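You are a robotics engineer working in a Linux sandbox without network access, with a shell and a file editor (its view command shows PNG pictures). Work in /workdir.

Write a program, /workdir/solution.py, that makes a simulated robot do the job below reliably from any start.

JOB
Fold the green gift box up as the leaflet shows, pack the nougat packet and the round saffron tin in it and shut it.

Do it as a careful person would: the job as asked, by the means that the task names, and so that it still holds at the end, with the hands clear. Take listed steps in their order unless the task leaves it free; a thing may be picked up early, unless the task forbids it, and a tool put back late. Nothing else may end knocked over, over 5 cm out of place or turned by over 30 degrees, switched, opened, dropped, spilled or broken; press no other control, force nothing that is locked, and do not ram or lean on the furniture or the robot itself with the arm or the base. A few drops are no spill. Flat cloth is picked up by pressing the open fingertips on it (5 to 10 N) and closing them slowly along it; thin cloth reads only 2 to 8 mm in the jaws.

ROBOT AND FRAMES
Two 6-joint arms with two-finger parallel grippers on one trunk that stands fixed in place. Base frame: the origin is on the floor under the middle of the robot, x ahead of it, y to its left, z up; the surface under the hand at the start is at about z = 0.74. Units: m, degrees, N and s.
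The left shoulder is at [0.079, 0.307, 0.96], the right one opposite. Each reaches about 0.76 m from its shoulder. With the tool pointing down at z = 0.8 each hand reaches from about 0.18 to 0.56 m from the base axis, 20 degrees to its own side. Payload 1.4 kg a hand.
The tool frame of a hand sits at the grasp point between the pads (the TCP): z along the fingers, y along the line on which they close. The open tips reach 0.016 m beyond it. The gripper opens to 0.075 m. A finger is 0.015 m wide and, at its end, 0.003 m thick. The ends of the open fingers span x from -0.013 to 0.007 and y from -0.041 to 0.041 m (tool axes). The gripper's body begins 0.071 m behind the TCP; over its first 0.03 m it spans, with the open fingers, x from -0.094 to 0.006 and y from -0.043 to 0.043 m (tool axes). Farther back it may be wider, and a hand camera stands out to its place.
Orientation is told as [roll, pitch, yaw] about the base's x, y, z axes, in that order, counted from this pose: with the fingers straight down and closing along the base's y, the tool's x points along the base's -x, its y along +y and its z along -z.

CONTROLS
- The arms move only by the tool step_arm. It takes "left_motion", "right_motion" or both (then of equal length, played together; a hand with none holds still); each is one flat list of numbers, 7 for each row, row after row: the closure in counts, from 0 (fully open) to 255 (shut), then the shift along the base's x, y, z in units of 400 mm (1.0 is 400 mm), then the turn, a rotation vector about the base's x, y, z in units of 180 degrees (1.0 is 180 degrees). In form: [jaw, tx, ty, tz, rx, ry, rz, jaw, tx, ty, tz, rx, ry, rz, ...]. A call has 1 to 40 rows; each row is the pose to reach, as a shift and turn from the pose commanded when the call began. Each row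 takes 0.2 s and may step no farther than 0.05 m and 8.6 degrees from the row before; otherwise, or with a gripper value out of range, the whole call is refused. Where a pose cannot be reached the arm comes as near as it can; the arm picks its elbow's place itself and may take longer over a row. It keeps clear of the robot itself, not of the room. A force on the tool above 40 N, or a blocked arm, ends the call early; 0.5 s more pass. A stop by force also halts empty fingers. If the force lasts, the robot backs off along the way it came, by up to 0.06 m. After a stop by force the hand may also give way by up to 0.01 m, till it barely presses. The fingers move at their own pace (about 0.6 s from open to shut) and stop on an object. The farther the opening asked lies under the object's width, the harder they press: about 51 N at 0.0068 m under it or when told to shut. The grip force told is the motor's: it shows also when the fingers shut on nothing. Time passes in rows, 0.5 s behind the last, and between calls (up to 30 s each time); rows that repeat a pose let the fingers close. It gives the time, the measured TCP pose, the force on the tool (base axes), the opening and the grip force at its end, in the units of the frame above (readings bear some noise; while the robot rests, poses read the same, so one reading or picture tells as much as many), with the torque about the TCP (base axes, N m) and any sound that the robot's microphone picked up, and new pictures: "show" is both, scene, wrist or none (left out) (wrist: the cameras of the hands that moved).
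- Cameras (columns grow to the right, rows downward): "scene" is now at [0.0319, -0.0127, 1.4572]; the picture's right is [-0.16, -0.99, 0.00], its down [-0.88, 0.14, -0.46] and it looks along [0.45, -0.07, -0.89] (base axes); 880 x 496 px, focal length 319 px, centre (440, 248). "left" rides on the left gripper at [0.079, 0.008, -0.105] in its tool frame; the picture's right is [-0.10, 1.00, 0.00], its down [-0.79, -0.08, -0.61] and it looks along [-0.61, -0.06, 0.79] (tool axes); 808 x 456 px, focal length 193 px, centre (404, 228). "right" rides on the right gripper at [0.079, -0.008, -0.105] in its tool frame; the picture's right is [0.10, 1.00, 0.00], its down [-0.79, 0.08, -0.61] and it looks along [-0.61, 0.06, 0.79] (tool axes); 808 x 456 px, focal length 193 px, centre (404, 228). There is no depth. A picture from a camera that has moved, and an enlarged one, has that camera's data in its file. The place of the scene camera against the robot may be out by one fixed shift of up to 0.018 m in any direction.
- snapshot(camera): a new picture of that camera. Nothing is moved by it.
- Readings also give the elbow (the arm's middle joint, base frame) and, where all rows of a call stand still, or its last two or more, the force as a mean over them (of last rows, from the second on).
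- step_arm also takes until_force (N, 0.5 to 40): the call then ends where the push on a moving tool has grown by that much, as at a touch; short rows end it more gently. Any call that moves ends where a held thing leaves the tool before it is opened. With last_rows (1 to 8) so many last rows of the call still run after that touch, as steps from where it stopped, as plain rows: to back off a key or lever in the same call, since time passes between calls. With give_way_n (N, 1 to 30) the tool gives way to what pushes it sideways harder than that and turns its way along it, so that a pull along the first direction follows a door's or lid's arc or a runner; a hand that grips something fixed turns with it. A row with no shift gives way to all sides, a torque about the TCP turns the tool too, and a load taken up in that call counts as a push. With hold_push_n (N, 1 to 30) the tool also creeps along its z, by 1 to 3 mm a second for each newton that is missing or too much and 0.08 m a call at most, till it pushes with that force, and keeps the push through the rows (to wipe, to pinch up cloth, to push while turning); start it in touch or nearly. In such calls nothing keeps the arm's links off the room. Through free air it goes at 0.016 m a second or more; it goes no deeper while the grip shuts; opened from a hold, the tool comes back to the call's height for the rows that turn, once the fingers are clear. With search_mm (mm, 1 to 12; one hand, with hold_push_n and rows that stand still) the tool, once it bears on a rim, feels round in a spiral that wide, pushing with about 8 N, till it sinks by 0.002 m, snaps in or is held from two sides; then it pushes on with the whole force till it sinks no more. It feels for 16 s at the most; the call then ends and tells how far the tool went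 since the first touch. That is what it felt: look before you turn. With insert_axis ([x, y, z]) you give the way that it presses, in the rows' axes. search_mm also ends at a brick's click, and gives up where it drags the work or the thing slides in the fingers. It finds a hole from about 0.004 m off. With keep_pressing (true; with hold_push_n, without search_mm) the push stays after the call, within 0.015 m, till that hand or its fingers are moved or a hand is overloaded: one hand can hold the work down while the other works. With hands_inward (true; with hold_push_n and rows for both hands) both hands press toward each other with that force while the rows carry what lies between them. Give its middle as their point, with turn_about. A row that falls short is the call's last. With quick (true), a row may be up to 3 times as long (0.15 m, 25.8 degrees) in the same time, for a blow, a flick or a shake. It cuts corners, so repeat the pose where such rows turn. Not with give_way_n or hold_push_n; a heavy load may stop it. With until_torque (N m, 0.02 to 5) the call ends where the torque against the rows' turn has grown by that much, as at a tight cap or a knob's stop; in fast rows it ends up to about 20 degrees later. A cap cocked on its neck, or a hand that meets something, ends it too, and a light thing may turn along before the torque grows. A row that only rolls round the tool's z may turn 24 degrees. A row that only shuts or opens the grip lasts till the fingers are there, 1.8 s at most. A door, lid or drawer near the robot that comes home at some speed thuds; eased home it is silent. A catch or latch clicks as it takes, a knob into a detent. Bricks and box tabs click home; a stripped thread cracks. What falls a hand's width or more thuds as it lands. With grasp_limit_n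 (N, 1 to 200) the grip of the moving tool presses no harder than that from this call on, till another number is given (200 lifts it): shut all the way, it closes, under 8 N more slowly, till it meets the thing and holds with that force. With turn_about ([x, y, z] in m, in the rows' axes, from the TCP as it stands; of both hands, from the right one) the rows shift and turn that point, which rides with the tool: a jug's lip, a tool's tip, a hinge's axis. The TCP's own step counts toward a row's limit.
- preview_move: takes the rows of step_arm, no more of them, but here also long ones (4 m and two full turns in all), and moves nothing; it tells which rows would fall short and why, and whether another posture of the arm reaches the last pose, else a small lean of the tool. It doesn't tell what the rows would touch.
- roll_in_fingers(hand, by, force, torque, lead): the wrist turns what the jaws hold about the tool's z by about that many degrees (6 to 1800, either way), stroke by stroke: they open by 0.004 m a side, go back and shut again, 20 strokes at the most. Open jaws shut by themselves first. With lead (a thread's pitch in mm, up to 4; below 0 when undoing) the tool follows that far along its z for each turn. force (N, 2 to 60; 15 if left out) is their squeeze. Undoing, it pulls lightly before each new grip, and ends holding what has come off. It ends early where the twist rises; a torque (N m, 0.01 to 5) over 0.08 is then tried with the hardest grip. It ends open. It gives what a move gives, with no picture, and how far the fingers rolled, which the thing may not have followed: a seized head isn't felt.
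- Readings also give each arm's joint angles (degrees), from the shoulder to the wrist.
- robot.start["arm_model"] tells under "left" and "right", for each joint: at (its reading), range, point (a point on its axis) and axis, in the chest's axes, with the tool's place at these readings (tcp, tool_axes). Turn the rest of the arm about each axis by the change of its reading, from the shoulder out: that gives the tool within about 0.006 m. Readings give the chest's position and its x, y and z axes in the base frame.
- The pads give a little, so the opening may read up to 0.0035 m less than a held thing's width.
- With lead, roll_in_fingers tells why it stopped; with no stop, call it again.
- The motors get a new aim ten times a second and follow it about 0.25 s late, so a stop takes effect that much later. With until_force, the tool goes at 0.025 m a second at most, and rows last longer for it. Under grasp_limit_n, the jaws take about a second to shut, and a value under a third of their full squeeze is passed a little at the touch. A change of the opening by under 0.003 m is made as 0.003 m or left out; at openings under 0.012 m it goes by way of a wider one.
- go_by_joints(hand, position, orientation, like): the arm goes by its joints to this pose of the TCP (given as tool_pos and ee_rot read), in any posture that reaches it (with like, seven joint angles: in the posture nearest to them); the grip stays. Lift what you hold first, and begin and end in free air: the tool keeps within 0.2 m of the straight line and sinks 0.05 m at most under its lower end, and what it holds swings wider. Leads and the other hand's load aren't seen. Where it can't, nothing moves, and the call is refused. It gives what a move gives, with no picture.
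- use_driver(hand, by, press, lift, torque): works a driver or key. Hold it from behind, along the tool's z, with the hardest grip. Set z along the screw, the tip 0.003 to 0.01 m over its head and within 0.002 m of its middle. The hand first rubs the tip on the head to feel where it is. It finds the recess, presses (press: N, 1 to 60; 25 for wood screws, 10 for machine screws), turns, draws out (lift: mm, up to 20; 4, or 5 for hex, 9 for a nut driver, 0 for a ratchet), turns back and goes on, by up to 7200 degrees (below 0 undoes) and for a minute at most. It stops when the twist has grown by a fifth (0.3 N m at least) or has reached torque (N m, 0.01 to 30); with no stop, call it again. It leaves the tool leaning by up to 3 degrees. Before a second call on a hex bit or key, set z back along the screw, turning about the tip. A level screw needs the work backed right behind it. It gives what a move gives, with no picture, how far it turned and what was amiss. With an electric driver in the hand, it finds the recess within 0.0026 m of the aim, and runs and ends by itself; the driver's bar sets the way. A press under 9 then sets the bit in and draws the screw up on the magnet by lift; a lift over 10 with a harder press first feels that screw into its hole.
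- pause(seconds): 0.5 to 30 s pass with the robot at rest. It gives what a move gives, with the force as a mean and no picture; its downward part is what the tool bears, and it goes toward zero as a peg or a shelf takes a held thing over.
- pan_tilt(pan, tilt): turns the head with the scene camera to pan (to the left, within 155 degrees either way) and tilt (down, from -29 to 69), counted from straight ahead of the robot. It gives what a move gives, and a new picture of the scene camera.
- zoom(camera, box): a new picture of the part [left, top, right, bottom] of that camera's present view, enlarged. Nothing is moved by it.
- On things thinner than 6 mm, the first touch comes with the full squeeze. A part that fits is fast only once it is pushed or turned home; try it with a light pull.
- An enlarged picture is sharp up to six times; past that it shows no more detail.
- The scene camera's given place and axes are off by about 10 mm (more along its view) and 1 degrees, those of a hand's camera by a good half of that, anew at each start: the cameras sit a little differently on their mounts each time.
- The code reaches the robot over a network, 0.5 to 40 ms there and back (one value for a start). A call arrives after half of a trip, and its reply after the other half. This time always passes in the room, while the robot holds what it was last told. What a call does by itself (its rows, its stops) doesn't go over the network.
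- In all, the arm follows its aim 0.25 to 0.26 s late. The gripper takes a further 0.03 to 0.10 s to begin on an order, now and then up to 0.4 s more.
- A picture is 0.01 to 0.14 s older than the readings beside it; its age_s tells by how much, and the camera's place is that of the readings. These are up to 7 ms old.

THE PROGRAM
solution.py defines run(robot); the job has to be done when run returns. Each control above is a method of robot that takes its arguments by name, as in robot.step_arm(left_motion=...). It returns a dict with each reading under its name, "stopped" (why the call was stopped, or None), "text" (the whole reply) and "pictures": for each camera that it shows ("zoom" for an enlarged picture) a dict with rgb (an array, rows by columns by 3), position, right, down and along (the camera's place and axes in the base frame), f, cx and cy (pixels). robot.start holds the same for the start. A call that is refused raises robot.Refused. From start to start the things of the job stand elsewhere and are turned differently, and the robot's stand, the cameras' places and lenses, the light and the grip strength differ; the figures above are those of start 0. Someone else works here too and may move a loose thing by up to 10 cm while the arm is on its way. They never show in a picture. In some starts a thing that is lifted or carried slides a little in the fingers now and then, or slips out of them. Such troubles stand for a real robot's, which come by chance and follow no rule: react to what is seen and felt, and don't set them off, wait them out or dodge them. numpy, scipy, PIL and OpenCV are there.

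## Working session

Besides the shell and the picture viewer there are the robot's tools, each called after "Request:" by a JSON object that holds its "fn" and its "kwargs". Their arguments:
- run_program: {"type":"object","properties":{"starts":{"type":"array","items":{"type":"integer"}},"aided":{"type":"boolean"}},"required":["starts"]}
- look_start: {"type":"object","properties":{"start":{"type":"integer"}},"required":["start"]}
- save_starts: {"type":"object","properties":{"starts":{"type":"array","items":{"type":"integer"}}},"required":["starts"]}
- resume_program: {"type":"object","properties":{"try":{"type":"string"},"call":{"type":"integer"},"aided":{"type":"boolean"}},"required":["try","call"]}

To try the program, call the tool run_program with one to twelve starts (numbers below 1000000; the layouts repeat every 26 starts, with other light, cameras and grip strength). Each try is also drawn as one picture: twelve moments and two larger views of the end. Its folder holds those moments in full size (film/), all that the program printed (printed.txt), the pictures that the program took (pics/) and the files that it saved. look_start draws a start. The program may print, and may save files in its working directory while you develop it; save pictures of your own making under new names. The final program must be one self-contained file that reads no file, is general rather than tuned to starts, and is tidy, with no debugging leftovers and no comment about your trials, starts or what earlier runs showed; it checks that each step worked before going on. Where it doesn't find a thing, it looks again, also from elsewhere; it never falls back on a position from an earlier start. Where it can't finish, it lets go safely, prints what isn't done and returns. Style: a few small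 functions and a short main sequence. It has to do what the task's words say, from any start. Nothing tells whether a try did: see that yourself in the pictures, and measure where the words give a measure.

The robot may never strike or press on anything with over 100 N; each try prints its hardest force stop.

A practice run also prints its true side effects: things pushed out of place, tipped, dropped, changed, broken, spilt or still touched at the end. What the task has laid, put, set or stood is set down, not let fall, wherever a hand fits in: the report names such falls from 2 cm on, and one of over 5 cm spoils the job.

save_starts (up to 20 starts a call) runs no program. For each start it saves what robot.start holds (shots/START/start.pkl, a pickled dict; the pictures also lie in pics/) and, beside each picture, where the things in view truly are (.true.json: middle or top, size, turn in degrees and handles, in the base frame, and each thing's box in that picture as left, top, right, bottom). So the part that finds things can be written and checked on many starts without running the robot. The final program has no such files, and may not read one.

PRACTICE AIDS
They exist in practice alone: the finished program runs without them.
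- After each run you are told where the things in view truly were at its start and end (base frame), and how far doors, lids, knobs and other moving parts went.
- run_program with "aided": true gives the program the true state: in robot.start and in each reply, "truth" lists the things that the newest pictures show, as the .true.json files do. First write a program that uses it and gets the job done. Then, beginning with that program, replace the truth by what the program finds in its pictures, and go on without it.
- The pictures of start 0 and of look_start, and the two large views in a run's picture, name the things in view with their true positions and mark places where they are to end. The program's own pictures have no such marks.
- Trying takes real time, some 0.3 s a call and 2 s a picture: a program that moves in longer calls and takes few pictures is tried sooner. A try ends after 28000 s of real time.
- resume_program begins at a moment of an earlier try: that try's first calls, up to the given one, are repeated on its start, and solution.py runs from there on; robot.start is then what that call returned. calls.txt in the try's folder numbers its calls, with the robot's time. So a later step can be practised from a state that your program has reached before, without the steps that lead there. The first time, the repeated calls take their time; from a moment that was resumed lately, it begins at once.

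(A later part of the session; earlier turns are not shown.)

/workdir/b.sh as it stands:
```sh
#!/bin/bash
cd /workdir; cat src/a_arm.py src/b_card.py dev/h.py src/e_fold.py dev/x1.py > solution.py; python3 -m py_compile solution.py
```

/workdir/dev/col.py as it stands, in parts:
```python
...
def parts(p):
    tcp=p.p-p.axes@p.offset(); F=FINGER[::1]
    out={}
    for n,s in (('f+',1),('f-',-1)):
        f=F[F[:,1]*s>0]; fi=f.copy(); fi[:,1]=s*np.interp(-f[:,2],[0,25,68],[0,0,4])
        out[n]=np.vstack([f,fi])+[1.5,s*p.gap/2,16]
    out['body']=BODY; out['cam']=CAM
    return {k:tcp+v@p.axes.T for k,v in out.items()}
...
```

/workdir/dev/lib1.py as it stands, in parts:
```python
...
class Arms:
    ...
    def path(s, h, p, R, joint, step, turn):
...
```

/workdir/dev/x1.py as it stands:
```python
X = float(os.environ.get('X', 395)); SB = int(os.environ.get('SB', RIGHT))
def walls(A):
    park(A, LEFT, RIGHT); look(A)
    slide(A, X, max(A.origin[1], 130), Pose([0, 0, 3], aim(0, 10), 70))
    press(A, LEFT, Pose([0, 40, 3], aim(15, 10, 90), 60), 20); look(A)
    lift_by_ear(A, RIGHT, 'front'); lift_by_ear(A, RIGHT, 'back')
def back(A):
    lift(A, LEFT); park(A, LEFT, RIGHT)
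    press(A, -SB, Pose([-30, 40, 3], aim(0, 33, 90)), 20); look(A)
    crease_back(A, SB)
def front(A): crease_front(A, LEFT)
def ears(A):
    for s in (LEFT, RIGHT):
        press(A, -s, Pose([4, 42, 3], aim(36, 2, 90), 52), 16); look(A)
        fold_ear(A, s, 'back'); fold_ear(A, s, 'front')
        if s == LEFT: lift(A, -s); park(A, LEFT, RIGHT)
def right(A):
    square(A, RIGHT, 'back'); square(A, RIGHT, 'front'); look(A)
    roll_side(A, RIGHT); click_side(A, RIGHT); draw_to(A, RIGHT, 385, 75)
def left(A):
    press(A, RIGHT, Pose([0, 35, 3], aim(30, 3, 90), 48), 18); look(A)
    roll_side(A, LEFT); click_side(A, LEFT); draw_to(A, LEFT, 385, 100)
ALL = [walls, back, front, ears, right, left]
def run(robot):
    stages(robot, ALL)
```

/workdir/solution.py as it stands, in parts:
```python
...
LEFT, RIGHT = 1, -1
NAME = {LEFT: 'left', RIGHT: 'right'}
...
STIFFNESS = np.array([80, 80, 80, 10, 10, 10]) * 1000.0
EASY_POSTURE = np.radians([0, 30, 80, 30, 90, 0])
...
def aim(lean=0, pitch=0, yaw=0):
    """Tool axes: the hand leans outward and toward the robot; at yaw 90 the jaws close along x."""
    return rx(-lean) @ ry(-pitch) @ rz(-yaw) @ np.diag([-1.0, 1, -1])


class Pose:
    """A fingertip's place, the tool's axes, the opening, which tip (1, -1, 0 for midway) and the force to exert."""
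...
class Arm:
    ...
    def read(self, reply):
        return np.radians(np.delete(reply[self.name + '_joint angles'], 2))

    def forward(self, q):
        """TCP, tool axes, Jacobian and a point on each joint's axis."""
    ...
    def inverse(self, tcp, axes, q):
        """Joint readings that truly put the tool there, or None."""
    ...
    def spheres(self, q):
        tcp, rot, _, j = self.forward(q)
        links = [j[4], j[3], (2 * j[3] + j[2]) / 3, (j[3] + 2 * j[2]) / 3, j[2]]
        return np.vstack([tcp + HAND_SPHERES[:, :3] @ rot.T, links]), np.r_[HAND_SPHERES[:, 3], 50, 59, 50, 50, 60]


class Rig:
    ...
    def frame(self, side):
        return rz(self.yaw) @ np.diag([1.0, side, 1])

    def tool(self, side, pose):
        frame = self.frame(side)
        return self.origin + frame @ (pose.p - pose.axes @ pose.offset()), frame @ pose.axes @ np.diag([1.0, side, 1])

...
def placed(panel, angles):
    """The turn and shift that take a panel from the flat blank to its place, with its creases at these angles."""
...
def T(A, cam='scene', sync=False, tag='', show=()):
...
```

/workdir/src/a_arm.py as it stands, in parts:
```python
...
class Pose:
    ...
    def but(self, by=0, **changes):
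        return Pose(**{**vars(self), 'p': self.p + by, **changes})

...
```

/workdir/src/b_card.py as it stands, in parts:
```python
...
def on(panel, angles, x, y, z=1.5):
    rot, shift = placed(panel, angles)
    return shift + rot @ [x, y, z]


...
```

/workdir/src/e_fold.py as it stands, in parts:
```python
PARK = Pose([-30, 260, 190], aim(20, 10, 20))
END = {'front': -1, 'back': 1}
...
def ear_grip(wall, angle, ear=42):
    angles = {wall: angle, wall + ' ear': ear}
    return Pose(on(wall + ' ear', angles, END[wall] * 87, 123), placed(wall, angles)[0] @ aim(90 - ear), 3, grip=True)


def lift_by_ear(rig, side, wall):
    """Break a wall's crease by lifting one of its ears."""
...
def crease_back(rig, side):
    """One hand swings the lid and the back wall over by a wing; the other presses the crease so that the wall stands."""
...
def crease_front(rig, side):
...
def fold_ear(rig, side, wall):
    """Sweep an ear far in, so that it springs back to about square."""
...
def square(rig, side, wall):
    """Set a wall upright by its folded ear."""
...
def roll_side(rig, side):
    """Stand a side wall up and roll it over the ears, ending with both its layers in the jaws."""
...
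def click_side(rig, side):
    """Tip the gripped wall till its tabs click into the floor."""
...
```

```bash
cd /workdir; cat dev/s3.py; cat dev/dry.py; cat dev/col.py; cat dev/lay.py; python3 dev/lay.py
```

```text
def thing(A, name):
    t = TRUE.get(name, {'centre': [0.385, -0.315, 0.756], 'yaw': -75})
    return np.array(t['centre']) * 1000, t['yaw']

def pack_item(A, name, width, y, squeeze, s=RIGHT):
    r = A.robot.snapshot(camera='scene'); TRUE.update({t['name']: t for t in r.get('truth') or []})
    centre, yaw = thing(A, name)
    turns = [(s * (yaw - A.yaw) + 90) % 180 - 90] if 'nougat' in name else [0, -45, -90]
    takes = [Pose(A.frame(s).T @ (centre - A.origin) + [0, 0, -1], rz(t) @ aim(0, pitch), 75) for pitch in (18, 10, 2) for t in turns]
    take = A.choose(lambda p: {s: [p, p.but(by=[0, 0, 70])]}, takes)
    put = Pose([3, s * y, 10.5], aim(0, 18), width - 4, grip=True)
    A.move({s: [take.but(by=[0, 0, 70]), take.but(by=[0, 0, 25]), take]}, swing=True); T(A, s)
    A.move({s: take.but(gap=width - 4, grip=True)}, hold=7, grasp_limit_n=squeeze); T(A, s)
    A.move({s: [A.at(s).but(by=[0, 0, 70]), put.but(by=[0, 0, 75])]}, step=16); T(A, s)
    A.move({s: [put.but(by=[0, 0, 12]), put.but(force=[0, 0, -1])]}, step=8); T(A, s)
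    A.move({s: put.but(grip=False, gap=A.width(s) + 6)}, hold=4)
    A.move({s: A.at(s).back(90)}, hold=0); park(A, s)
    r = A.robot.snapshot(camera='scene'); TRUE.update({t['name']: t for t in r.get('truth') or []}); print(name, thing(A, name)[0] - A.origin, thing(A, name)[1])

def pack_both(A):
    pack_item(A, 'nougat packet', 52, 30, 4)
    pack_item(A, 'round saffron tin', 52, -30, 8)

LID = 2
def lid_hand(side):
    return (60, -90) if side == LEFT else (80, 90)

def lid_hold(side, lid, **more):
    lean, yaw = lid_hand(side)
    return Pose(on('lid', {'back': 90, 'lid': lid}, 168, 62), ry(-max(lid, -6)) @ aim(lean, 0, yaw), 3, grip=True).but(**more)

def push_over(panel, x, y, lean, yaw, fold, lid=LID, force=0):
    """The front finger on the panel's outer face, the other just behind the lid."""
    angles = {'back': 90, 'lid': lid, panel: fold}
    spot, (rot, shift) = on(panel, angles, x, y, -2.5), placed('lid', angles)
    return Pose(spot, ry(-lid) @ aim(lean, 0, yaw), max(0, (spot - shift) @ rot[:, 2] + 1), -np.sign(yaw), placed(panel, angles)[0] @ [0, 0, force])

def braced(A, s, path, down=3):
    """The path of one hand, while the other stays put and takes up its sideways force."""
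    return {s: path, -s: [A.at(-s).but(force=[-p.force[0], p.force[1], -down]) for p in path]}

def fold_flat(A, s, force, *spot):
    start = push_over(*spot, -20)
    A.move({s: [start.back(60), start, push_over(*spot, 0)]}, swing=True)
    for angles, share in (((0, 15, 30), 1.1), ((45, 60), 1), ((75, 90), 1), ((105, 120, 135), 1)):
        A.move(braced(A, s, [push_over(*spot, a, force=force * share) for a in angles]), step=6); T(A, s, tag=angles[-1])
    A.move(braced(A, s, [push_over(*spot, 150).but(grip=True)]), hold=0, grasp_limit_n=200)
    A.move({s: push_over(*spot, 172).but(grip=True)}, hold=8); T(A, s)
    if A.width(s) < 3: raise Failed('wing slipped')

def unhand(A, s, *spot, lid=LID):
    A.move({s: [push_over(*spot, fold, lid) for fold in range(160, 80, -15)]}, step=6)
    A.move({s: A.at(s).back(70)}, hold=0); T(A, s)

def wing(side): return ('wing', 168, 111, *lid_hand(side))

def wings(A):
    take = lid_hold(LEFT, -20, grip=False, gap=50)
    A.move({LEFT: [take.back(78).but(by=[-6, 0, 0]), take]}, swing=True); pinch(A, LEFT, 30); T(A, LEFT)
    A.move({LEFT: [lid_hold(LEFT, a, force=[0, 0, -3]) for a in (-20, -12, -4, LID)]}, step=6); card(lid=LID); T(A, sync=True)
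    fold_flat(A, RIGHT, 4.5, *wing(RIGHT)); card(RIGHT, wing=170)
    A.move({RIGHT: A.at(RIGHT).but(force=[0, 0, -3])})
    let_go(A, LEFT, 40, 85); T(A, sync=True)
    fold_flat(A, LEFT, 4.5, *wing(LEFT))
    unhand(A, LEFT, *wing(LEFT)); card(LEFT, wing=97); park(A, LEFT)
    A.move({RIGHT: [push_over(*wing(RIGHT), 172, a).but(grip=True, force=ry(-a) @ [0, 0, -3]) for a in (12, 20, 28, 35)]}, step=6); card(lid=35); T(A, sync=True)

def astride(lid, fold, slack=0, push=0, down=0):
    """Jaws astride the lid's front edge, the front tip on the tuck flap and the rear one on the lid."""
    angles = {'back': 90, 'lid': lid, 'tuck': fold}
    pitch = max(0, lid + fold / 2 - 90)
    front, rear = on('tuck', angles, 260, 0, -1), on('lid', angles, 200, 0, -1)
    normal = ry(-lid) @ [1, 0, 0]
    gap = max(10, (rear - front) @ normal / cos(lid - pitch) - 2 + slack)
    return Pose(front, aim(22, pitch, 90), gap, -1, placed('tuck', angles)[0] @ [0, 0, push] - [0, 0, down])

def shut(A, s=LEFT):
    start = astride(35, -15)
    A.move({s: [start.but(by=[0, 0, 55]), start, astride(35, 0)]}, swing=True); T(A, s)
    for angles in ((0, 15, 30), (45, 60), (75, 90), (100, 108)):
        A.move(braced(A, s, [astride(35, a, 6, np.interp(a, [0, 30, 110], [8, 8, 7.5])) for a in angles], 1), step=6); T(A, s, tag=angles[-1])
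    A.move(braced(A, s, [astride(35, 116, 0, 7), astride(35, 116, 0, 0, 2)], 1), step=6, hold=3); T(A, s)
    if LAST.get('green gift box tuck flap', 110) < 103: raise Failed('tuck')
    unhand(A, -s, *wing(-s), lid=35); card(wing=97)
    A.move({s: [astride(a, 116, down=f) for a, f in ((42, 2.5), (50, 3), (57, 3))]}, step=6); T(A, s)
    A.move({s: [astride(a, 116, down=3.5) for a in (64, 70)]}, step=6); T(A, s)
    def on_lid(lid, gap, pitch, down): return Pose(on('lid', {'back': 90, 'lid': lid}, 194, 4, -1), aim(22, pitch, 90), gap, 1, [0, 0, -down])
    A.move({s: [on_lid(72, 48, 32, 5), on_lid(76, 66, 20, 6)]}, step=6); T(A, s)
    A.move({s: [on_lid(a, 70, 15, f) for a, f in ((83, 7), (90, 9), (90, 16))]}, step=6, hold=4); T(A, s)
    A.move({s: [A.at(s).but(force=(0, 0, 0)), A.at(s).but(force=(0, 0, 0), by=[0, 0, 80])]}, step=5); T(A, s); park(A, s); A.robot.pause(seconds=20); T(A)
import sys; sys.path.insert(0,'/workdir')
import pickle, solution as S, numpy as np, io,contextlib,os
class Fake:
    def __init__(s,b): s.start=pickle.load(open('/workdir/shots/0/start.pkl','rb')); s.BOX=b
    def __getattr__(s,n): return lambda **k: dict(s.start, pictures={'zoom':0}, text='clock heard: click, click', stopped=None, truth=[], left_grip_width=0.004, right_grip_width=0.004)
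os.chdir('/tmp'); S.DRY=True
sys.path.insert(0,'/workdir/dev'); import col
pl=S.Rig.plan
def where():
    f=sys._getframe(3); return '%s:%d<%s:%d'%(f.f_code.co_name,f.f_lineno,f.f_back.f_code.co_name,f.f_back.f_lineno)
def plan(A,paths,step,swing):
    out=pl(A,paths,step,swing); n=len(next(iter(out.values()))); worst={}
    def note(k,v,lim):
        if v<lim and v<worst.get(k,(99,))[0]: worst[k]=(v,i)
    for i in list(range(0,n,2))+[n-1]:
        qs={s:(out[s][i][0] if s in out else A.arms[s].wanted) for s in S.NAME}
        ps={s:(out[s][i][1] if s in out else A.arms[s].pose) for s in S.NAME}
        ff={s:(0 if ps[s] is None else A.arms[s].forward(qs[s])[2][:3].T@A.frame(s)@ps[s].force/S.STIFFNESS) for s in qs}
        sp={s:A.arms[s].spheres(q+ff[s]) for s,q in qs.items()}
        for s in out:
            a=A.arms[s]; note(S.NAME[s][0]+'lead',130-np.linalg.norm(a.forward(qs[s]+ff[s])[0]-a.forward(qs[s])[0]),0)
        d=np.linalg.norm(sp[1][0][:,None]-sp[-1][0],axis=2)-sp[1][1][:,None]-sp[-1][1]; a,b=np.unravel_index(d.argmin(),d.shape)
        note('LR(%d,%d)'%(a,b) if 0 else 'LR',d.min(),12)
        for s in out:
            a=A.arms[s]; m=np.degrees(np.abs(a.limits-(qs[s]+ff[s])[:,None]).min(1)); note(S.NAME[s][0]+'J%d'%(m.argmin()+1),m.min(),5)
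            c,r=sp[s]; note(S.NAME[s][0]+'trunk',(np.linalg.norm(np.maximum(c[:,[0,2]]-[160,875],0),axis=1)-r).min(),5)
            q,p=out[s][i]; sw=swing and p is paths[s][0]
            if CHK:
                for h in col.chk(A.pose_of(s,q,p),S.CARD[s],S.CARD[-s],lim=7 if sw else 3).replace(' ear','_ear').split():
                    k,v=h.split(':')
                    if (sw and i>0) or '/f' not in k: note(S.NAME[s][0]+('*' if sw else ' ')+k,float(v),99)
    if worst: print('  ',where(),' '.join('%s=%.0f@%d/%d'%(k,*v,n) for k,v in worst.items()),file=sys.stderr)
    return out
CHK=os.environ.get('CHK','1')=='1'; S.Rig.plan=plan
for b in ([[345,50,740.]] if len(sys.argv)<2 else [[385,y,740.] for y in map(float,sys.argv[1:])]):
    print(b,file=sys.stderr); [c.clear() for c in S.CARD.values()]
    try:
        with contextlib.redirect_stdout(io.StringIO()): S.run(Fake(b))
        print('ok',file=sys.stderr)
    except S.Failed as e:
        import traceback; print('FAIL',e,[(f.name,f.lineno) for f in traceback.extract_tb(e.__traceback__)][3:-3],file=sys.stderr)
"""offline clearance of a hand (left-hand notation) to the card"""
import sys; sys.path.insert(0,'/workdir')
import numpy as np, cv2, pickle
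import solution as S
from solution import *
def box(x,y,z,d=7):
    g=np.stack(np.meshgrid(*[np.linspace(a,b,int((b-a)/d)+2) for a,b in (x,y,z)]),-1).reshape(-1,3)
    return g[(np.isin(g[:,0],x))|np.isin(g[:,1],y)|np.isin(g[:,2],z)]
th=np.radians(np.arange(0,360,15))
BODY=np.vstack([box((-94,6),(-47,47),(-101,-71)), np.vstack([np.c_[-44+33*np.cos(th),33*np.sin(th),np.full(len(th),z)] for z in range(-190,-100,8)])])
c=box((-22,22),(-22,22),(-22,5)); CAM=np.vstack([c@ry(-37.6).T+[79,0,-105], box((0,70),(-12,12),(-140,-125))])
def parts(p):
    tcp=p.p-p.axes@p.offset(); F=FINGER[::1]
    out={}
    for n,s in (('f+',1),('f-',-1)):
        f=F[F[:,1]*s>0]; fi=f.copy(); fi[:,1]=s*np.interp(-f[:,2],[0,25,68],[0,0,4])
        out[n]=np.vstack([f,fi])+[1.5,s*p.gap/2,16]
    out['body']=BODY; out['cam']=CAM
    return {k:tcp+v@p.axes.T for k,v in out.items()}
def poly_d(pts,poly):
    a=np.array(poly,float); b=np.roll(a,-1,0); d=b-a; L=(d*d).sum(1)+1e-9
    t=np.clip(((pts[:,None]-a)*d).sum(2)/L,0,1); dist=np.linalg.norm(pts[:,None]-a-t[...,None]*d,axis=2).min(1)
    y=pts[:,1,None]; cross=((a[:,1]>y)!=(b[:,1]>y))&(pts[:,0,None]<a[:,0]+(y-a[:,1])*d[:,0]/np.where(d[:,1]==0,1,d[:,1]))
    return np.where(cross.sum(1)%2,0,dist)
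def chk(p,ang,far=None,lim=6,skip=(),world=None):
    P=parts(p); res={}
    for k,v in P.items():
        z=(v if world is None else v@world[0].T+world[1])[:,2].min()
        if z<lim: res['table/'+k]=z
        for sgn,an in ((1,ang),(-1,far or ang)):
            for n in PANELS:
                if n in skip and k[0]=='f': continue
                r,s=placed(n,an); q=(v*[1,sgn,1]-s)@r; q=q[np.abs(q[:,2]-1.5)<lim+2]
                if len(q):
                    d=np.hypot(poly_d(q[:,:2],PANELS[n][3]),q[:,2]-1.5).min()-1.5
                    key=('~' if sgn<0 and n not in('floor','front','back','lid','tuck') else '')+n+'/'+k
                    if d<lim: res[key]=min(d,res.get(key,99))
    return ' '.join('%s:%.0f'%kv for kv in res.items())
class F_: start=pickle.load(open('/workdir/shots/0/start.pkl','rb'))
RIG=Rig(F_)
def room(side,poses,x=400,ys=(50,150,250),other=None):
    o=[]
    for y in ys:
        RIG.origin=np.array([x,y,740.])
        RIG.arms[-side].wanted=np.radians([-60,0,100,70,90,0]) if other is None else RIG.solve(-side,other,EASY_POSTURE)
        o.append(int(RIG.room({side:poses})))
    return o
def clear(p,ang,far=None,skip=(),cap=25,near=16):
    """least clearance of the hand, leaving out skipped panels for the fingers and the table near the tips"""
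    P=parts(p); best=cap
    for k,v in P.items():
        if k[0]=='f': v=v[::3]
        w=v[np.linalg.norm(v-p.p,axis=1)>near] if k[0]=='f' else v
        best=min(best,w[:,2].min())
        for sgn,an in ((1,ang),(-1,far or ang)):
            for n in PANELS:
                if n in skip and k[0]=='f' and sgn>0: continue
                r,s=placed(n,an); q=(w*[1,sgn,1]-s)@r; q=q[np.abs(q[:,2]-1.5)<best+1.5]
                if len(q): best=min(best,np.hypot(poly_d(q[:,:2],PANELS[n][3]),q[:,2]-1.5).min()-1.5)
    return best
def why(paths, origin):
    """which limit binds"""
    RIG.origin=np.array([*origin,740.]); o=[]; sp={}
    for s,p in paths.items():
        a=RIG.arms[s]; q=a.inverse(*RIG.tool(s,p),EASY_POSTURE)
        if q is None: return NAME[s][0]+' out'
        m=np.degrees(np.abs(a.limits-q[:,None]).min(1)); c,r=sp[s]=a.spheres(q)
        t=np.linalg.norm(np.maximum(c[:,[0,2]]-[160,875],0),axis=1)-r
        o.append('%s J%d:%.0f j3=%.0f tr%.0f'%(NAME[s][0],m.argmin()+1,m.min(),np.degrees(q[2]),t.min()))
    if len(sp)==2:
        d=np.linalg.norm(sp[1][0][:,None]-sp[-1][0],axis=2)-sp[1][1][:,None]-sp[-1][1]; i,j=np.unravel_index(d.argmin(),d.shape); o.append('LR%.0f(%d,%d)'%(d.min(),i,j))
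    return ' '.join(o)
def lr(paths, origin):
    """arm-arm room with and without the feed-forward"""
    RIG.origin=np.array([*origin,740.]); sp={}
    for s,p in paths.items():
        a=RIG.arms[s]; q=a.inverse(*RIG.tool(s,p),EASY_POSTURE)
        if q is None: return -99
        ff=a.forward(q)[2][:3].T@RIG.frame(s)@p.force/STIFFNESS
        sp[s]=[a.spheres(q),a.spheres(q+ff)]
    return int(min((np.linalg.norm(sp[1][k][0][:,None]-sp[-1][k][0],axis=2)-sp[1][k][1][:,None]-sp[-1][k][1]).min() for k in (0,1)))
import json,glob,numpy as np
def lay(n):
    T={}
    for f in glob.glob('/workdir/shots/%d/pics/*.true.json'%n):
        d=json.load(open(f)); d=d if isinstance(d,list) else d.get('things',d)
        for t in d: T[t['name']]=t
    return T
if __name__=='__main__':
  for n in range(26):
    T=lay(n); c=lambda k:(np.round(np.array(T[k]['centre'][:2])*1000).astype(int).tolist(),T[k]['yaw']) if k in T else None
    b=c('green gift box'); s=c('sweets board'); g=''
    if s:
        a=np.radians(s[1]); R=np.array([[np.cos(a),-np.sin(a)],[np.sin(a),np.cos(a)]]); sz=np.array(T['sweets board']['size'][:2])*500
        P=np.array([R@(sz*k)+s[0] for k in ([1,1],[1,-1],[-1,1],[-1,-1])]); i=P[:,1].argmax(); g='corner %s gap %.0f'%(P[i].round(),b[0][1]-218-P[i,1])
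    print(n,b,s,c('nougat packet'),c('round saffron tin'),g)
0 ([345, 50], -90.0) ([339, -327], -75.0) ([385, -315], -75.0) ([296, -338], -75.0) corner [ 414. -240.] gap 72
1 ([395, 150], -90.0) ([436, -246], 154.0) ([414, -289], 154.0) ([456, -206], 154.0) corner [ 419. -132.] gap 64
2 ([395, 50], -90.0) ([492, -366], -141.0) ([522, -403], -141.0) ([464, -331], -141.0) corner [ 483. -251.] gap 83
3 ([345, 200], -90.0) None ([398, -141], 9.0) ([413, -233], 9.0) 
4 ([295, 100], -90.0) None ([390, -328], -135.0) ([325, -262], -135.0) 
5 ([395, 250], -90.0) None ([516, -189], -166.0) ([492, -99], -166.0) 
6 ([345, 100], -90.0) ([428, -318], -55.0) ([468, -291], -55.0) ([391, -344], -55.0) corner [ 469. -210.] gap 92
7 ([395, 100], -90.0) ([403, -280], -4.0) ([407, -232], -4.0) ([400, -325], -4.0) corner [ 345. -181.] gap 63
8 ([445, 200], -90.0) None ([455, -159], -31.0) ([407, -238], -31.0) 
9 ([295, 150], -90.0) ([297, -259], -37.0) ([326, -221], -37.0) ([270, -295], -37.0) corner [ 302. -144.] gap 76
10 ([445, 250], -90.0) None ([529, -126], 44.0) ([593, -193], 44.0) 
11 ([395, 150], -90.0) ([462, -233], -174.0) ([467, -281], -174.0) ([457, -188], -174.0) corner [ 517. -132.] gap 64
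12 ([345, 200], -90.0) None ([434, -145], 9.0) ([448, -237], 9.0) 
13 ([395, 100], -90.0) None ([498, -268], -31.0) ([450, -348], -31.0) 
14 ([345, 100], -90.0) ([332, -281], -171.0) ([340, -329], -171.0) ([325, -237], -171.0) corner [ 381. -177.] gap 59
15 ([445, 150], -90.0) ([584, -263], 72.0) ([539, -248], 72.0) ([627, -277], 72.0) corner [ 514. -172.] gap 104
16 ([445, 100], -90.0) None ([535, -274], -22.0) ([501, -360], -22.0) 
17 ([345, 150], -90.0) None ([435, -248], -102.0) ([344, -228], -102.0) 
18 ([392, 163], -89.0) None ([411, -302], -174.0) ([401, -210], -174.0) 
19 ([445, 50], -90.0) ([501, -328], 67.0) ([457, -309], 67.0) ([542, -346], 67.0) corner [ 439. -231.] gap 63
20 ([395, 50], -90.0) ([446, -359], 172.0) ([439, -407], 172.0) ([452, -315], 172.0) corner [ 395. -256.] gap 88
21 ([445, 250], -90.0) None ([486, -131], 55.0) ([562, -185], 55.0) 
22 ([345, 200], -90.0) ([347, -210], -163.0) ([361, -256], -163.0) ([334, -167], -163.0) corner [ 381. -100.] gap 82
23 ([395, 250], -90.0) None ([423, -114], -77.0) ([332, -134], -77.0) 
24 ([445, 200], -90.0) None ([477, -162], -2.0) ([474, -255], -2.0) 
25 ([295, 50], -90.0) ([324, -361], -150.0) ([348, -402], -150.0) ([301, -322], -150.0) corner [ 333. -246.] gap 78
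```

View /workdir/start0/pics/000_scene.png

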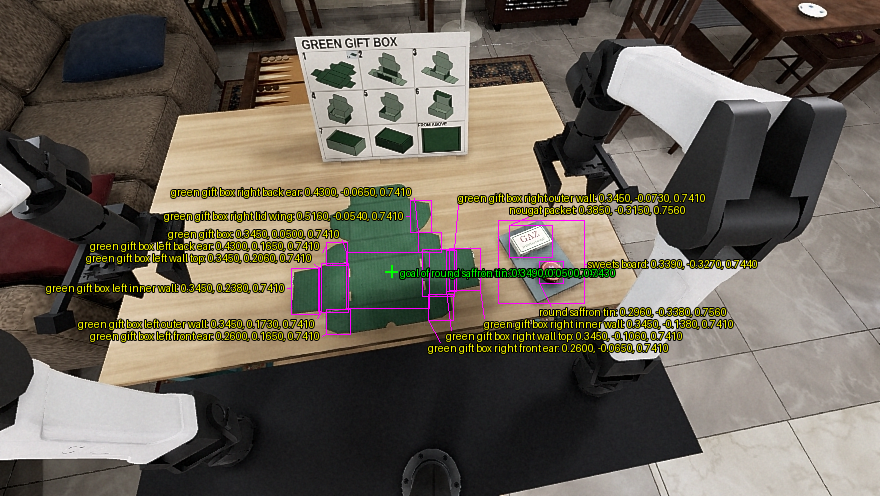

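```bash
cd /workdir; sed -i 's/press(A, LEFT, Pose(\[0, 40, 3\], aim(15, 10, 90), 60), 20); look(A)/press(A, LEFT, Pose([0, 55, 3], aim(25, 5, 90), 60), 20); look(A)/' dev/x1.py; ./b.sh; X=405 python3 dev/dry.py 130 2>&1 | head -60
```

```text
[385, 130.0, 740.0]
   lift_by_ear:497<walls:678 r table/body=-16@10/11 r inner/body=-1@10/11
   lift_by_ear:499<walls:678 r table/body=-8@0/5 r inner/body=-1@0/5
FAIL the right hand cannot reach [ 82. 130.  37.] [('walls', 678), ('lift_by_ear', 493), ('pry', 478), ('move', 238)]
   lift:430<back:680 lJ4=2@6/7
   crease_back:532<back:682 r table/cam=-4@26/38
   crease_back:536<back:682 r*table/cam=2@4/27
   crease_back:540<back:682 l lid/body=-1@0/27 l tuck/body=-1@0/27 l lid/cam=-1@0/27 l wing/cam=-1@0/27 l tuck/cam=-1@6/27 lJ4=5@16/27
   crease_back:541<back:682 l lid/body=-1@0/15 l tuck/body=-1@0/15 l wing/body=0@2/15
   press:426<crease_front:561 r*tuck/body=-1@10/27 r*lid/body=1@12/27 r*wing/body=-1@12/27 r lid/body=-1@14/27 r wing/body=-1@14/27
   lift:430<crease_front:576 r lid/body=-1@0/15 r wing/body=-1@0/15
   press:426<ears:686 r*wing/f+=5@10/24
   fold_ear:598<ears:687 l lid/body=2@30/31 l wing/body=-1@30/31
   fold_ear:600<ears:687 l wing/body=2@0/12
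   press:426<ears:686 l*wing/f+=4@10/23 l*lid/f+=5@10/23
   fold_ear:598<ears:687 r lid/body=2@30/31 r wing/body=-1@30/31
   fold_ear:600<ears:687 r wing/body=2@0/12
   square:613<right:690 r tuck/body=-1@18/21 r lid/body=-1@20/21 r wing/body=1@20/21
   pinch:434<square:614 r lid/body=-1@0/3 r tuck/body=-0@0/3 r wing/body=1@0/3
   square:615<right:690 r lid/body=-1@0/8 r wing/body=-1@0/8
   square:615<right:690 r lid/body=-1@4/8 r wing/body=-1@4/8
   square:617<right:690 r lid/body=-1@0/2 r wing/body=-1@1/2
   let_go:440<square:618 r lid/body=-1@0/2 r wing/body=-1@0/2
   let_go:441<square:618 r lid/body=0@0/5 r wing/body=0@0/5
   pry:466<roll_side:633 r*lid/f-=-1@2/16 r*wing/f-=-1@4/16 r*lid/body=0@2/16 r*tuck/body=-0@2/16 r*wing/body=4@4/16
ok
```

```bash
cd /workdir; cat dev/s1.py | head -135; cat dev/x1_front.py
```

```text
PARK = Pose([-30, 260, 190], aim(20, 10, 20))
FRONT_CREASE = np.array([-56.5, 0, 1.5])
END = {'front': -1, 'back': 1}
def park(A, *sides): A.move({s: PARK.but(gap=A.at(s).gap if A.at(s) else 0) for s in sides}, swing=True)
def press(A, side, pose, force=16):
    A.move({side: [pose.but(by=[0, 0, 45]), pose.but(by=[0, 0, 12]), pose.but(by=[0, 0, -2]), pose.but(force=[0, 0, -force])]}, swing=True)
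def lift(A, side, by=45):
    A.move({side: [A.at(side).but(force=(0, 0, 0)), A.at(side).but(by=[0, 0, by], force=(0, 0, 0))]}, hold=0)

def slide_to(A, x, y, pose):
    goal = np.array([x, y, 740])
    for _ in range(3):
        d = rz(-A.yaw) @ (goal - A.origin)
        if np.linalg.norm(d) < 9 and abs(A.yaw) < 4: break
        press(A, LEFT, pose, 5)
        u = d / np.linalg.norm(d)
        A.move({LEFT: [A.at(LEFT).but(force=4 * u + [0, 0, -5]), A.at(LEFT).turned(rz(-1.2 * A.yaw), np.zeros(3)).but(by=1.2 * d + 3 * u, force=4 * u + [0, 0, -5])]}, step=10)
        lift(A, LEFT, 70); A.set_box(goal, 0)
        T(A, sync=True)

def slide(A):
    park(A, LEFT, RIGHT)
    slide_to(A, 385, max(A.origin[1], 130), Pose([0, 0, 3], aim(0, 10), 70))

def pry(A, s, x, arc, axes, push, gap):
    """Lift a flat panel's edge with a finger's friction along the arc (y, z, slope) till its crease keeps a bend, then get under it."""
    y = arc[0][0]
    edge = Pose([x, y + 1, 5 * abs(axes[2, 0])], axes, 70, 1)
    beside = edge.but(by=[0, 9, 0])
    rising = [edge.but(p=edge.p + [0, at - y, z], force=rx(slope) @ [0, -push, 0]) for at, z, slope in arc]
    A.move({s: [beside.but(by=[0, 0, 30]), beside.but(by=[0, 0, 8])]}, swing=True, hold=0)
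    for down in (2.5, 4, 3, 5):
        A.move({s: [beside.but(by=[0, 0, -3]), beside.but(force=[0, 0, -down]), edge.but(force=[0, -2.5, -down]), edge.but(force=[0, -push, -down])]}, step=4)
        A.move({s: rising[:2]}, step=6); T(A, s, tag='up')
        if A.tip(s)[1] > rising[1].p[1] - 15: break
        A.move({s: [beside.but(by=[0, 0, 30]), beside.but(by=[0, 0, 8])]}, hold=0)
    A.move({s: rising[2:]}, step=6); T(A, s, tag='top')
    low = Pose([x, y + 14, 3], aim(44, 10), gap, 1)
    A.move({s: [rising[-1].but(force=(0, 0, 0)), low.but(by=[0, 4, 30], axes=axes, gap=70), low.but(by=[0, 4, 14], gap=70), low.but(by=[0, 4, 8]), low]}, hold=0); T(A, s, tag='rest', sync=True)
    A.move({s: A.at(s).but(p=[x, y - 15, 3])}, step=6, hold=0)

EAR_ARC = [(90 + 54 * cos(a), 54 * sin(a), a) for a in (0, 18, 28, 38, 48)]
FLAP_ARC = [(218.5, 0, 0), (215.5, 20, 5), (208, 36, 14), (199, 48, 22), (189, 57, 28)]

def ear_grip(wall, angle, ear, slant, **more):
    angles = {wall: angle, wall + ' ear': ear}
    return Pose(on(wall + ' ear', angles, END[wall] * 87, 123), placed(wall, angles)[0] @ aim(90 - ear, -END[wall] * slant), 3, grip=True).but(**more)

def wall_grip(angle, **more):
    return Pose([-56.5, 45, 33], aim(28, 0, 90), 3, grip=True).turned(ry(angle - 90), FRONT_CREASE).but(**more)

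def wing_grip(angle, lid=0, **more):
    wing = np.interp(angle + lid, [0, 21, 50, 70, 90, 110, 130, 170], [35, 25, 18, 8, 0, -8, -15, -22])
    angles = {'back': angle, 'lid': lid, 'wing': wing}
    return Pose(on('wing', angles, 184, 112), placed('lid', angles)[0] @ aim(90 - wing, -3), 3, grip=True).but(**more)

def pinch(A, s, force=30):
    A.move({s: A.at(s).but(grip=True, gap=3)}, hold=5, grasp_limit_n=force)
    if A.width(s) < 1: raise Failed('nothing gripped')

def let_go(A, s, gap=24, back=60):
    A.move({s: A.at(s).but(grip=False, gap=gap, force=(0, 0, 0))}, hold=3)
    A.move({s: A.at(s).back(back)}, hold=0)

def raise_by_ear(A, s, wall, ear, slant, pitch):
    for attempt in range(4):
        get_under(A, s, 82 * END[wall], 144, pitch, -END[wall] * slant)
        A.move({s: [A.at(s).but(p=[86 * END[wall], 124, 20]), ear_grip(wall, 0, ear, slant, gap=14, grip=False)]}, step=6)
        try: pinch(A, s); break
        except Failed: let_go(A, s, 30, 40)
    else: raise Failed('no ear')
    T(A, s)
    A.move({s: [ear_grip(wall, a, ear, slant) for a in range(6, 49, 6)]}); T(A, s)

def backear(A, s=RIGHT):
    press(A, -s, Pose([-30, 40, 3], aim(0, 33, 90)), 20); T(A, sync=True)
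    raise_by_ear(A, s, 'back', 42, 0, 8)
    A.move({s: [ear_grip('back', a, 42, 0) for a in range(42, 20, -6)]})
    let_go(A, s, 30, 50); T(A, s, sync=True)

def back_push(angle, force):
    return Pose(on('back', {'back': angle}, 106, 25, -0.5), aim(15, -20, 90), force=ry(-np.interp(angle, [130, 160], [155, 172])) @ [0, 0, force])

def back(A, s=RIGHT):
    take = wing_grip(21, grip=False, gap=60)
    A.move({s: [take.back(50), take]}, swing=True); pinch(A, s, 200)
    A.move({s: [wing_grip(a, (a - 20) / 5, force=ry(-a) @ [0, 0, a / 60]) for a in range(25, 101, 5)]}); T(A, s)
    at = A.at(-s).but(force=(0, 0, 0))
    A.move({-s: [at, at.but(by=[0, 0, 12]), at.but(by=[-10, 20, 30]), at.but(by=[-10, 130, 40]), Pose([-30, 220, 70], aim(12, 20, 90)), Pose([50, 200, 80], aim(15, -10, 90))]}, hold=0)
    A.move({s: [wing_grip(a, 14, force=[0, 0, -3.5]) for a in range(107, 133, 5)]}, hold=0)
    A.move({-s: back_push(125, 0).but(by=[0, 0, 35])}); T(A, s)
    A.move({-s: [back_push(a, f) for a, f in ((130, 0), (138, 5), (145, 10), (150, 16), (152, 20), (154, 20), (156, 20))],
            s: [wing_grip(a, l, force=[0, 0, f]) for a, l, f in ((132, 14, -3), (138, 8, -2), (144, 0, 0), (148, -15, 0), (150, -35, 0), (150, -58, 0), (153, -25, 0))]}, step=6); T(A, s)
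    let_go(A, s, 60, 25)
    A.move({s: Pose([10, 190, 120], aim(65, 0, 0), 60)}, swing=True, hold=0)
    A.move({-s: back_push(160, 24)}, hold=15); T(A, s)
    A.move({-s: [back_push(a, f) for a, f in ((150, 12), (140, 6), (125, 3), (110, 0), (95, 0))] + [Pose([108, 30, 66], aim(20, -6, 90))]}, step=6, hold=0); T(A, s)
    A.move({-s: Pose([110, 200, 80], aim(15, 0, 90))}, hold=0); T(A, s); card(back=95, lid=-18, back_ear=-44)
    park(A, LEFT, RIGHT); T(A, sync=True)

FRONT_HOLD = Pose([55, 35, 3], aim(35, 0, 90), 70)
def front_edge(angle):
    r, lean, pitch, along, lifting = keyed(angle, [(0, 60, 15, 15, 7, 0), (20, 59, 18, 24, 6, 0.8), (40, 58, 25, 26, 4, 1.2), (60, 48, 33, 22, 1, 2), (100, 44, 35, 0, 0, 3)])
    return Pose(on('front', {'front': angle}, -56.5 - r, 35, 1 if angle < 45 else -2), aim(lean, pitch, 90), 50, -1, ry(angle) @ [along, 0, lifting])

def front_push(angle):
    pitch = np.interp(angle, [50, 90, 125, 170], [28, 8, -4, 0])
    spot = behind('front', {'front': angle}, -103, 35, aim(38, pitch, 90))
    force = np.interp(angle, [50, 90, 135, 147, 160], [0, 2.5, 6, 14, 22])
    return spot.but(force=ry(angle + np.interp(angle, [120, 150], [0, 10])) @ [0, 0, force])

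def front_hold(A, s=RIGHT):
    slide_to(A, 415, A.origin[1], Pose([0, 0, 3], aim(0, 10), 70))
    press(A, -s, FRONT_HOLD, 20); T(A, sync=True)

def front(A, s=RIGHT):
    edge = front_edge(0).but(force=(0, 0, 0)); tip = edge.but(by=[-7, 0, 0])
    A.move({s: [tip.but(by=[0, 0, 30]), tip.but(by=[0, 0, 8])]}, swing=True, hold=0)
    A.move({s: [tip.but(by=[0, 0, -3]), tip.but(force=[0, 0, -2.5]), edge.but(force=[2.5, 0, -1.5]), edge.but(force=[7, 0, -2])]}, step=4); T(A, s)
    A.move({s: [edge.but(force=[7, 0, -1])] + [front_edge(a) for a in (5, 10, 15, 20)]}, step=6); T(A, s)
    A.move({s: [front_edge(a) for a in (30, 40)]}, step=6); T(A, s)
    A.move({s: [front_edge(a) for a in (50, 60, 70, 80, 90, 100)]}, step=6); T(A, s)
    A.move({s: [front_edge(a).but(force=(0, 0, 0)) for a in (85, 70, 55)]}, hold=0)
    A.move({s: A.at(s).back(45)}, hold=0); T(A, s); card(front=52)

def crease(A, s=RIGHT):
    start = front_push(50).but(by=[-14, 0, 0], force=(0, 0, 0))
    A.move({s: [start.but(by=[-12, 15, 35]), start]})
    A.move({s: [front_push(a) for a in range(55, 136, 10)]}, step=7); T(A, s)
    A.move({s: [front_push(a) for a in (141, 147, 153, 160)]}, step=7, hold=10); T(A, s); print(A.reply['right_ft_force'])
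    A.move({s: [front_push(a).but(force=front_push(a).force * max(0, a - 95) / 120) for a in range(150, 84, -13)] + [front_push(85).but(by=[-12, 0, 0], force=(0, 0, 0))]}, step=6); T(A, s)
    A.move({s: A.at(s).back(70)}); lift(A, -s, 70); card(front=95, front_ear=-43); park(A, LEFT, RIGHT); T(A, sync=True)
HOLD2 = Pose([0, 35, 3], aim(30, 3, 90), 60)
def ear_top(wall, angle, **more):
    pitch = {'front': 8, 'back': 32}[wall] + END[wall] * (angle - 85)
    return Pose(on(wall + ' ear', {wall: angle, wall + ' ear': 88}, END[wall] * 84, 122), aim(0, pitch), 3, grip=True).but(**more)

def square(A, s, wall):
    take = ear_top(wall, 76, grip=False, gap=34, by=[0, 3, 0])
    A.move({s: [take.back(55), take]}, swing=True)
    pinch(A, s, 10); T(A, s)
    A.move({s: [ear_top(wall, 85), ear_top(wall, 92), ear_top(wall, 97, force=[-END[wall] * 2, 0, -2])]}, step=4, hold=3); T(A, s)
    A.move({s: ear_top(wall, 90)}, hold=0)
    let_go(A, s, 30, 55); T(A, s)

def squares(A, s=RIGHT):
    card(front=80, back=78, lid=-18, front_ear=80, back_ear=80); card(RIGHT, outer=29)
    press(A, -s, HOLD2, 16); T(A, sync=True)
    square(A, s, 'back'); square(A, s, 'front')

def Z(A, s, p, half=40):
    c = A.robot.snapshot(camera=NAME[s])['pictures']; c = c.get(NAME[s])
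    if c is None: return
    q = ((A.origin + rz(A.yaw) @ p) / 1000 - c['position']) @ np.array([c['right'], c['down'], c['along']]).T
    u = np.array([c['cx'], c['cy']]) + c['f'] * q[:2] / q[2]
    A.robot.zoom(camera=NAME[s], box=[int(u[0] - 67), int(u[1] - 38), int(u[0] + 67), int(u[1] + 38)])


def front_edge(angle, y=-23):
    deep, lean, pitch, push = keyed(angle, [(0, 1, 20, 6, 15), (12, 1.5, 20, 8, 15), (25, 3, 22, 14, 11), (40, 7, 26, 20, 7), (70, 12, 32, 24, 4)])
    axes = aim(lean, pitch, 90)
    return Pose(on('front', {'front': angle}, -116, y) + deep * axes[:, 2], axes, 30, -1, [push, 0, 0])

def front(A, s=LEFT):
    card(back=88, lid=-18, back_ear=-41); T(A, sync=True)
    hold = Pose([-2, 48, 3], aim(37, -2, 90), 48)
    press(A, -s, hold, 22); T(A, sync=True)
    edge = front_edge(0).but(force=(0, 0, 0)); tip = edge.but(by=[-7, 0, 0])
    A.move({s: [tip.but(by=[0, 0, 30]), tip.but(by=[0, 0, 8])]}, swing=True, hold=0)
    A.move({s: [tip.but(by=[0, 0, -3]), tip.but(force=[0, 0, -2.5]), edge.but(force=[2.5, 0, -1.5]), edge.but(force=[7, 0, -2])]}, step=4); T(A, s)
    A.move({s: edge.but(force=[15, 0, -2]), -s: hold.but(force=[-6, 0, -22])}); T(A, s)
    A.move({s: [front_edge(a) for a in (0, 6, 12)]}, step=6); T(A, s)
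    A.move({s: [front_edge(a) for a in (18, 25)]}, step=6); T(A, s)
    A.move({s: [front_edge(a) for a in (32, 40)], -s: [hold.but(force=[-f, 0, -22]) for f in (3, 0)]}, step=6); T(A, s)
    A.move({s: [front_edge(a) for a in (50, 60, 70)]}, step=6); T(A, s)
    A.move({s: [front_edge(a).but(force=(0, 0, 0)) for a in (55, 40)]}, hold=0)
    A.move({s: A.at(s).back(45)}, hold=0); T(A, s); card(front=33)

def run(robot):
    stages(robot, [front], ('064_start0', 'back'))
```

```bash
cd /workdir; python3 - <<'E'
import re
s=open('src/e_fold.py').read()
s=s.replace("placed(wall, angles)[0] @ aim(90 - ear), 3, grip=True)","placed(wall, angles)[0] @ aim(90 - ear, 10 - 10 * END[wall]), 3, grip=True)")
open('src/e_fold.py','w').write(s)
E
cat > dev/scan.py <<'E'
"""slack of each step over box places: record(f) gives the waypoints of f(rig) in the box frame"""
import sys; sys.path.insert(0,'/workdir'); sys.path.insert(0,'/workdir/dev')
import numpy as np, pickle, solution as S, col
from solution import *
class Rec:
    def __init__(s): s.poses={LEFT:PARK,RIGHT:PARK}; s.rows=[]; s.reply={'text':'click'}; s.origin=np.array([385,130,740.]); s.yaw=0
    def at(s,side): return s.poses[side]
    def tip(s,side): return s.poses[side].p
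    def width(s,side): return 4
    def set_box(s,*a): pass
    def move(s,paths,**k):
        paths={a:p if isinstance(p,list) else [p] for a,p in paths.items()}
        f=sys._getframe(1); tag='%s:%d'%(f.f_code.co_name,f.f_lineno)
        for i in range(len(next(iter(paths.values())))):
            for a in paths: s.poses[a]=paths[a][i]
            s.rows.append((tag,list(paths),dict(s.poses)))
S.T=lambda *a,**k:None; S.look=lambda *a,**k:None
def record(f,**poses):
    r=Rec(); r.poses.update({dict(l=LEFT,r=RIGHT)[k]:v for k,v in poses.items()}); f(r); return r.rows
R=col.RIG
def slack(rows,x,y,yaw=0,lr=True):
    R.origin=np.array([x,y,740.]); R.yaw=yaw; q={s:EASY_POSTURE for s in NAME}; sp={}; worst=(99,''); 
    for n,(tag,sides,poses) in enumerate(rows):
        for s in (NAME if n==0 else sides):
            a=R.arms[s]; qq=a.inverse(*R.tool(s,poses[s]),q[s])
            if qq is None: return -99,'%s out %s'%(NAME[s][0],tag)
            q[s]=qq; qf=qq+a.forward(qq)[2][:3].T@R.frame(s)@poses[s].force/STIFFNESS
            m=np.degrees(np.abs(a.limits-qq[:,None]).min(1)); inside=np.degrees(np.minimum(qf-a.limits[:,0],a.limits[:,1]-qf)); m=np.minimum(m,inside)
            c,r=sp[s]=a.spheres(qf)
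            worst=min(worst,(3*m.min(),'%sJ%d %s'%(NAME[s][0],m.argmin()+1,tag)),((np.linalg.norm(np.maximum(c[:,[0,2]]-[160,875],0),axis=1)-r).min()+8,'%strunk %s'%(NAME[s][0],tag)))
            j=a.forward(qq)[3]; worst=min(worst,(REACH-np.linalg.norm(j[3]-j[1]),'%sreach %s'%(NAME[s][0],tag)))
        if lr: worst=min(worst,((np.linalg.norm(sp[1][0][:,None]-sp[-1][0],axis=2)-sp[1][1][:,None]-sp[-1][1]).min(),'LR '+tag))
    return worst
j=R.arms[1].forward(EASY_POSTURE)[3]; REACH=np.linalg.norm(j[2]-j[1])+np.linalg.norm(j[3]-j[2])
def table(name,rows,xs=(385,400,415),ys=(130,160,190),yaws=(0,),**k):
    for yaw in yaws:
        print('%-14s %3d'%(name,yaw),' | '.join(' '.join('%3d'%slack(rows,x,y,yaw,**k)[0] for x in xs) for y in ys), ' ',slack(rows,xs[1],ys[1],yaw,**k)[1])
E
./b.sh; cat > /tmp/t.py <<'E'
import sys; sys.path.insert(0,'/workdir/dev')
from scan import *
print(REACH)
H=Pose([0, 55, 3], aim(25, 5, 90), 60, force=[0,0,-20])
for s in (RIGHT,LEFT):
  for w in ('front','back'):
    table('ear %s %s'%(NAME[s][0],w),record(lambda r:lift_by_ear(r,s,w),**{NAME[-s][0]:H}),yaws=(0,-15,15) )
H=Pose([-30, 40, 3], aim(0, 33, 90), force=[0,0,-20])
table('back',record(lambda r:crease_back(r,RIGHT),l=H),yaws=(0,-10,-20))
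table('front',record(lambda r:crease_front(r,LEFT)),yaws=(0,-10,-20))
H=Pose([4, 42, 3], aim(36, 2, 90), 52,force=[0,0,-16])
for s in (RIGHT,LEFT):
  for w in ('front','back'):
    table('fold %s %s'%(NAME[s][0],w),record(lambda r:fold_ear(r,s,w),**{NAME[-s][0]:H}),yaws=(0,-15,15) )
for w in ('front','back'): table('square '+w,record(lambda r:square(r,RIGHT,w),l=H),yaws=(0,-15,-30))
table('roll',record(lambda r:roll_side(r,RIGHT),l=H),yaws=(0,-15,-30))
table('click',record(lambda r:click_side(r,RIGHT),l=H,r=Pose([-6, 85.5, 14], aim(-4, 26), 17, -1, [0, 6, 0])),yaws=(0,-15,-30))
E
time python3 /tmp/t.py
```

```text
516.2667129575532
ear r front      0 -22  -7   7 | -22  -7   7 | -22  -7   7   rtrunk lift_by_ear:494
ear r front    -15 -28 -28 -28 | -28 -28 -28 | -28 -28 -28   rtrunk lift_by_ear:494
ear r front     15  31  46  43 |  31  45  34 |  31  39  24   LR pry:470
ear r back       0  12   0 -99 | -99 -99 -99 | -99 -99 -99   r out pry:468
ear r back     -15  51  39  27 |  33  21   9 |  13   2 -99   rreach pry:478
ear r back      15 -99 -99 -99 | -99 -99 -99 | -99 -99 -99   r out pry:466
ear l front      0 -22  -7   7 | -22  -7   7 | -22  -7   7   ltrunk lift_by_ear:494
ear l front    -15  30  20   9 |  19   9 -99 |   8 -99 -99   lJ4 lift_by_ear:497
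ear l front     15 -28 -28 -28 | -28 -28 -28 | -28 -28 -28   ltrunk lift_by_ear:494
ear l back       0  58  43  29 |  47  33  19 |  35  21   7   lreach lift_by_ear:494
ear l back     -15 -99 -99 -99 | -99 -99 -99 | -99 -99 -99   l out lift_by_ear:494
ear l back      15  75  71  60 |  61  51  40 |  39  29  19   rreach pry:466
back             0  28  21   5 |  30  20   5 |  26  11 -99   rreach crease_back:519
back           -10 -99   0 -99 | -99   6 -99 | -99   1 -99   rJ4 crease_back:532
back           -20 -99 -99 -99 | -99 -99 -99 | -99 -99 -99   l out crease_back:524
front            0  15  25  34 |  10  20  30 |   5  15  25   lJ3 crease_front:564
front          -10  22  31  31 |  18  25  20 |  17  13   7   lJ4 press:426
front          -20  10   2 -99 | -99 -99 -99 | -99 -99 -99   l out press:426
fold r front     0  32  33  34 |  29  30  31 |  26  27  24   LR fold_ear:598
fold r front   -15  -7   7  22 |  -7   7  22 |  -7   7   7   rtrunk fold_ear:601
fold r front    15  39  40  36 |  34  28  17 |  19   8 -99   rreach fold_ear:598
fold r back      0  52  52  38 |  51  44  30 |  49  35  20   rreach fold_ear:596
fold r back    -15  -3  11  26 |  -3  11  26 |  -3  11  26   rtrunk fold_ear:601
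fold r back     15 -99 -99 -99 | -99 -99 -99 | -99 -99 -99   r out fold_ear:596
fold l front     0  50  60  60 |  46  56  58 |  45  42  38   lJ3 fold_ear:598
fold l front   -15  17   8 -99 | -99 -99 -99 | -99 -99 -99   l out fold_ear:595
fold l front    15  -7   7  22 |  -7   7  22 |  -7   7  22   ltrunk fold_ear:601
fold l back      0  33  19   6 |  20   4 -99 | -99 -99 -99   lJ4 fold_ear:596
fold l back    -15 -99 -99 -99 | -99 -99 -99 | -99 -99 -99   l out fold_ear:595
fold l back     15  -3  11  26 |  -3  11  26 |  -3  11  23   ltrunk fold_ear:601
square front     0  33  22  11 |  12   2 -99 | -99 -99 -99   rreach square:615
square front   -15  18  33  35 |  18  25  14 |  13   3 -99   rreach square:615
square front   -30  11  16  14 |   1   1   0 | -99 -99 -99   lJ6 square:613
square back      0  34  49  60 |  34  49  40 |  34  27  17   rtrunk let_go:441
square back    -15  16  31  46 |  16  31  45 |  16  29  21   rtrunk let_go:441
square back    -30  11  16  14 |   1   1   0 | -99 -99 -99   lJ6 square:613
roll             0  40  54  56 |  40  53  53 |  40  44  35   LR roll_side:642
roll           -15   3  18  33 |   3  18  33 |   3  18  25   rtrunk roll_side:638
roll           -30 -28 -28 -28 | -28 -28 -28 | -99 -99 -99   rtrunk pry:480
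click            0  29  31  31 |  28  28  28 |  25  23  15   LR click_side:654
click          -15  18  20  13 |  15   9   1 |   2 -99 -99   lJ4 park:422
click          -30 -99 -99 -99 | -99 -99 -99 | -99 -99 -99   l out click_side:654
real	0m9.620s
user	0m9.762s
sys	0m0.052s
```

```bash
cd /workdir; cat > /tmp/t.py <<'E'
import sys; sys.path.insert(0,'/workdir/dev')
from scan import *
def eg(wall, angle, ear, pitch):
    angles = {wall: angle, wall + ' ear': ear}
    return Pose(on(wall + ' ear', angles, END[wall] * 87, 123), placed(wall, angles)[0] @ aim(90 - ear, pitch), 3, grip=True)
for ear in (42,48):
  for pitch in (8,12,16,20):
    o=[]
    for a in (0,42,48):
        p=eg('front',a,ear,pitch); o.append(int(min(v[:,2].min() for k,v in col.parts(p).items() if k in('body','cam'))))
    rows=[('g',[RIGHT],{LEFT:PARK,RIGHT:eg('front',0,ear,pitch).but(gap=14)})]
    print(ear,pitch,o,[int(slack(rows,x,130,yaw)[0]) for x,yaw in ((385,0),(400,0),(415,0),(385,8),(400,8))])
E
python3 /tmp/t.py
```

```text
42 8 [45, 6, -1] [0, 14, 29, 29, 44]
42 12 [44, 14, 6] [-8, 6, 21, 20, 35]
42 16 [43, 21, 14] [-15, 0, 14, 12, 27]
42 20 [42, 29, 22] [-22, -7, 7, 4, 19]
48 8 [58, 16, 7] [0, 14, 29, 27, 42]
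48 12 [57, 24, 15] [-8, 6, 21, 19, 34]
48 16 [55, 32, 23] [-15, 0, 14, 11, 26]
48 20 [54, 39, 31] [-22, -7, 7, 3, 18]
```

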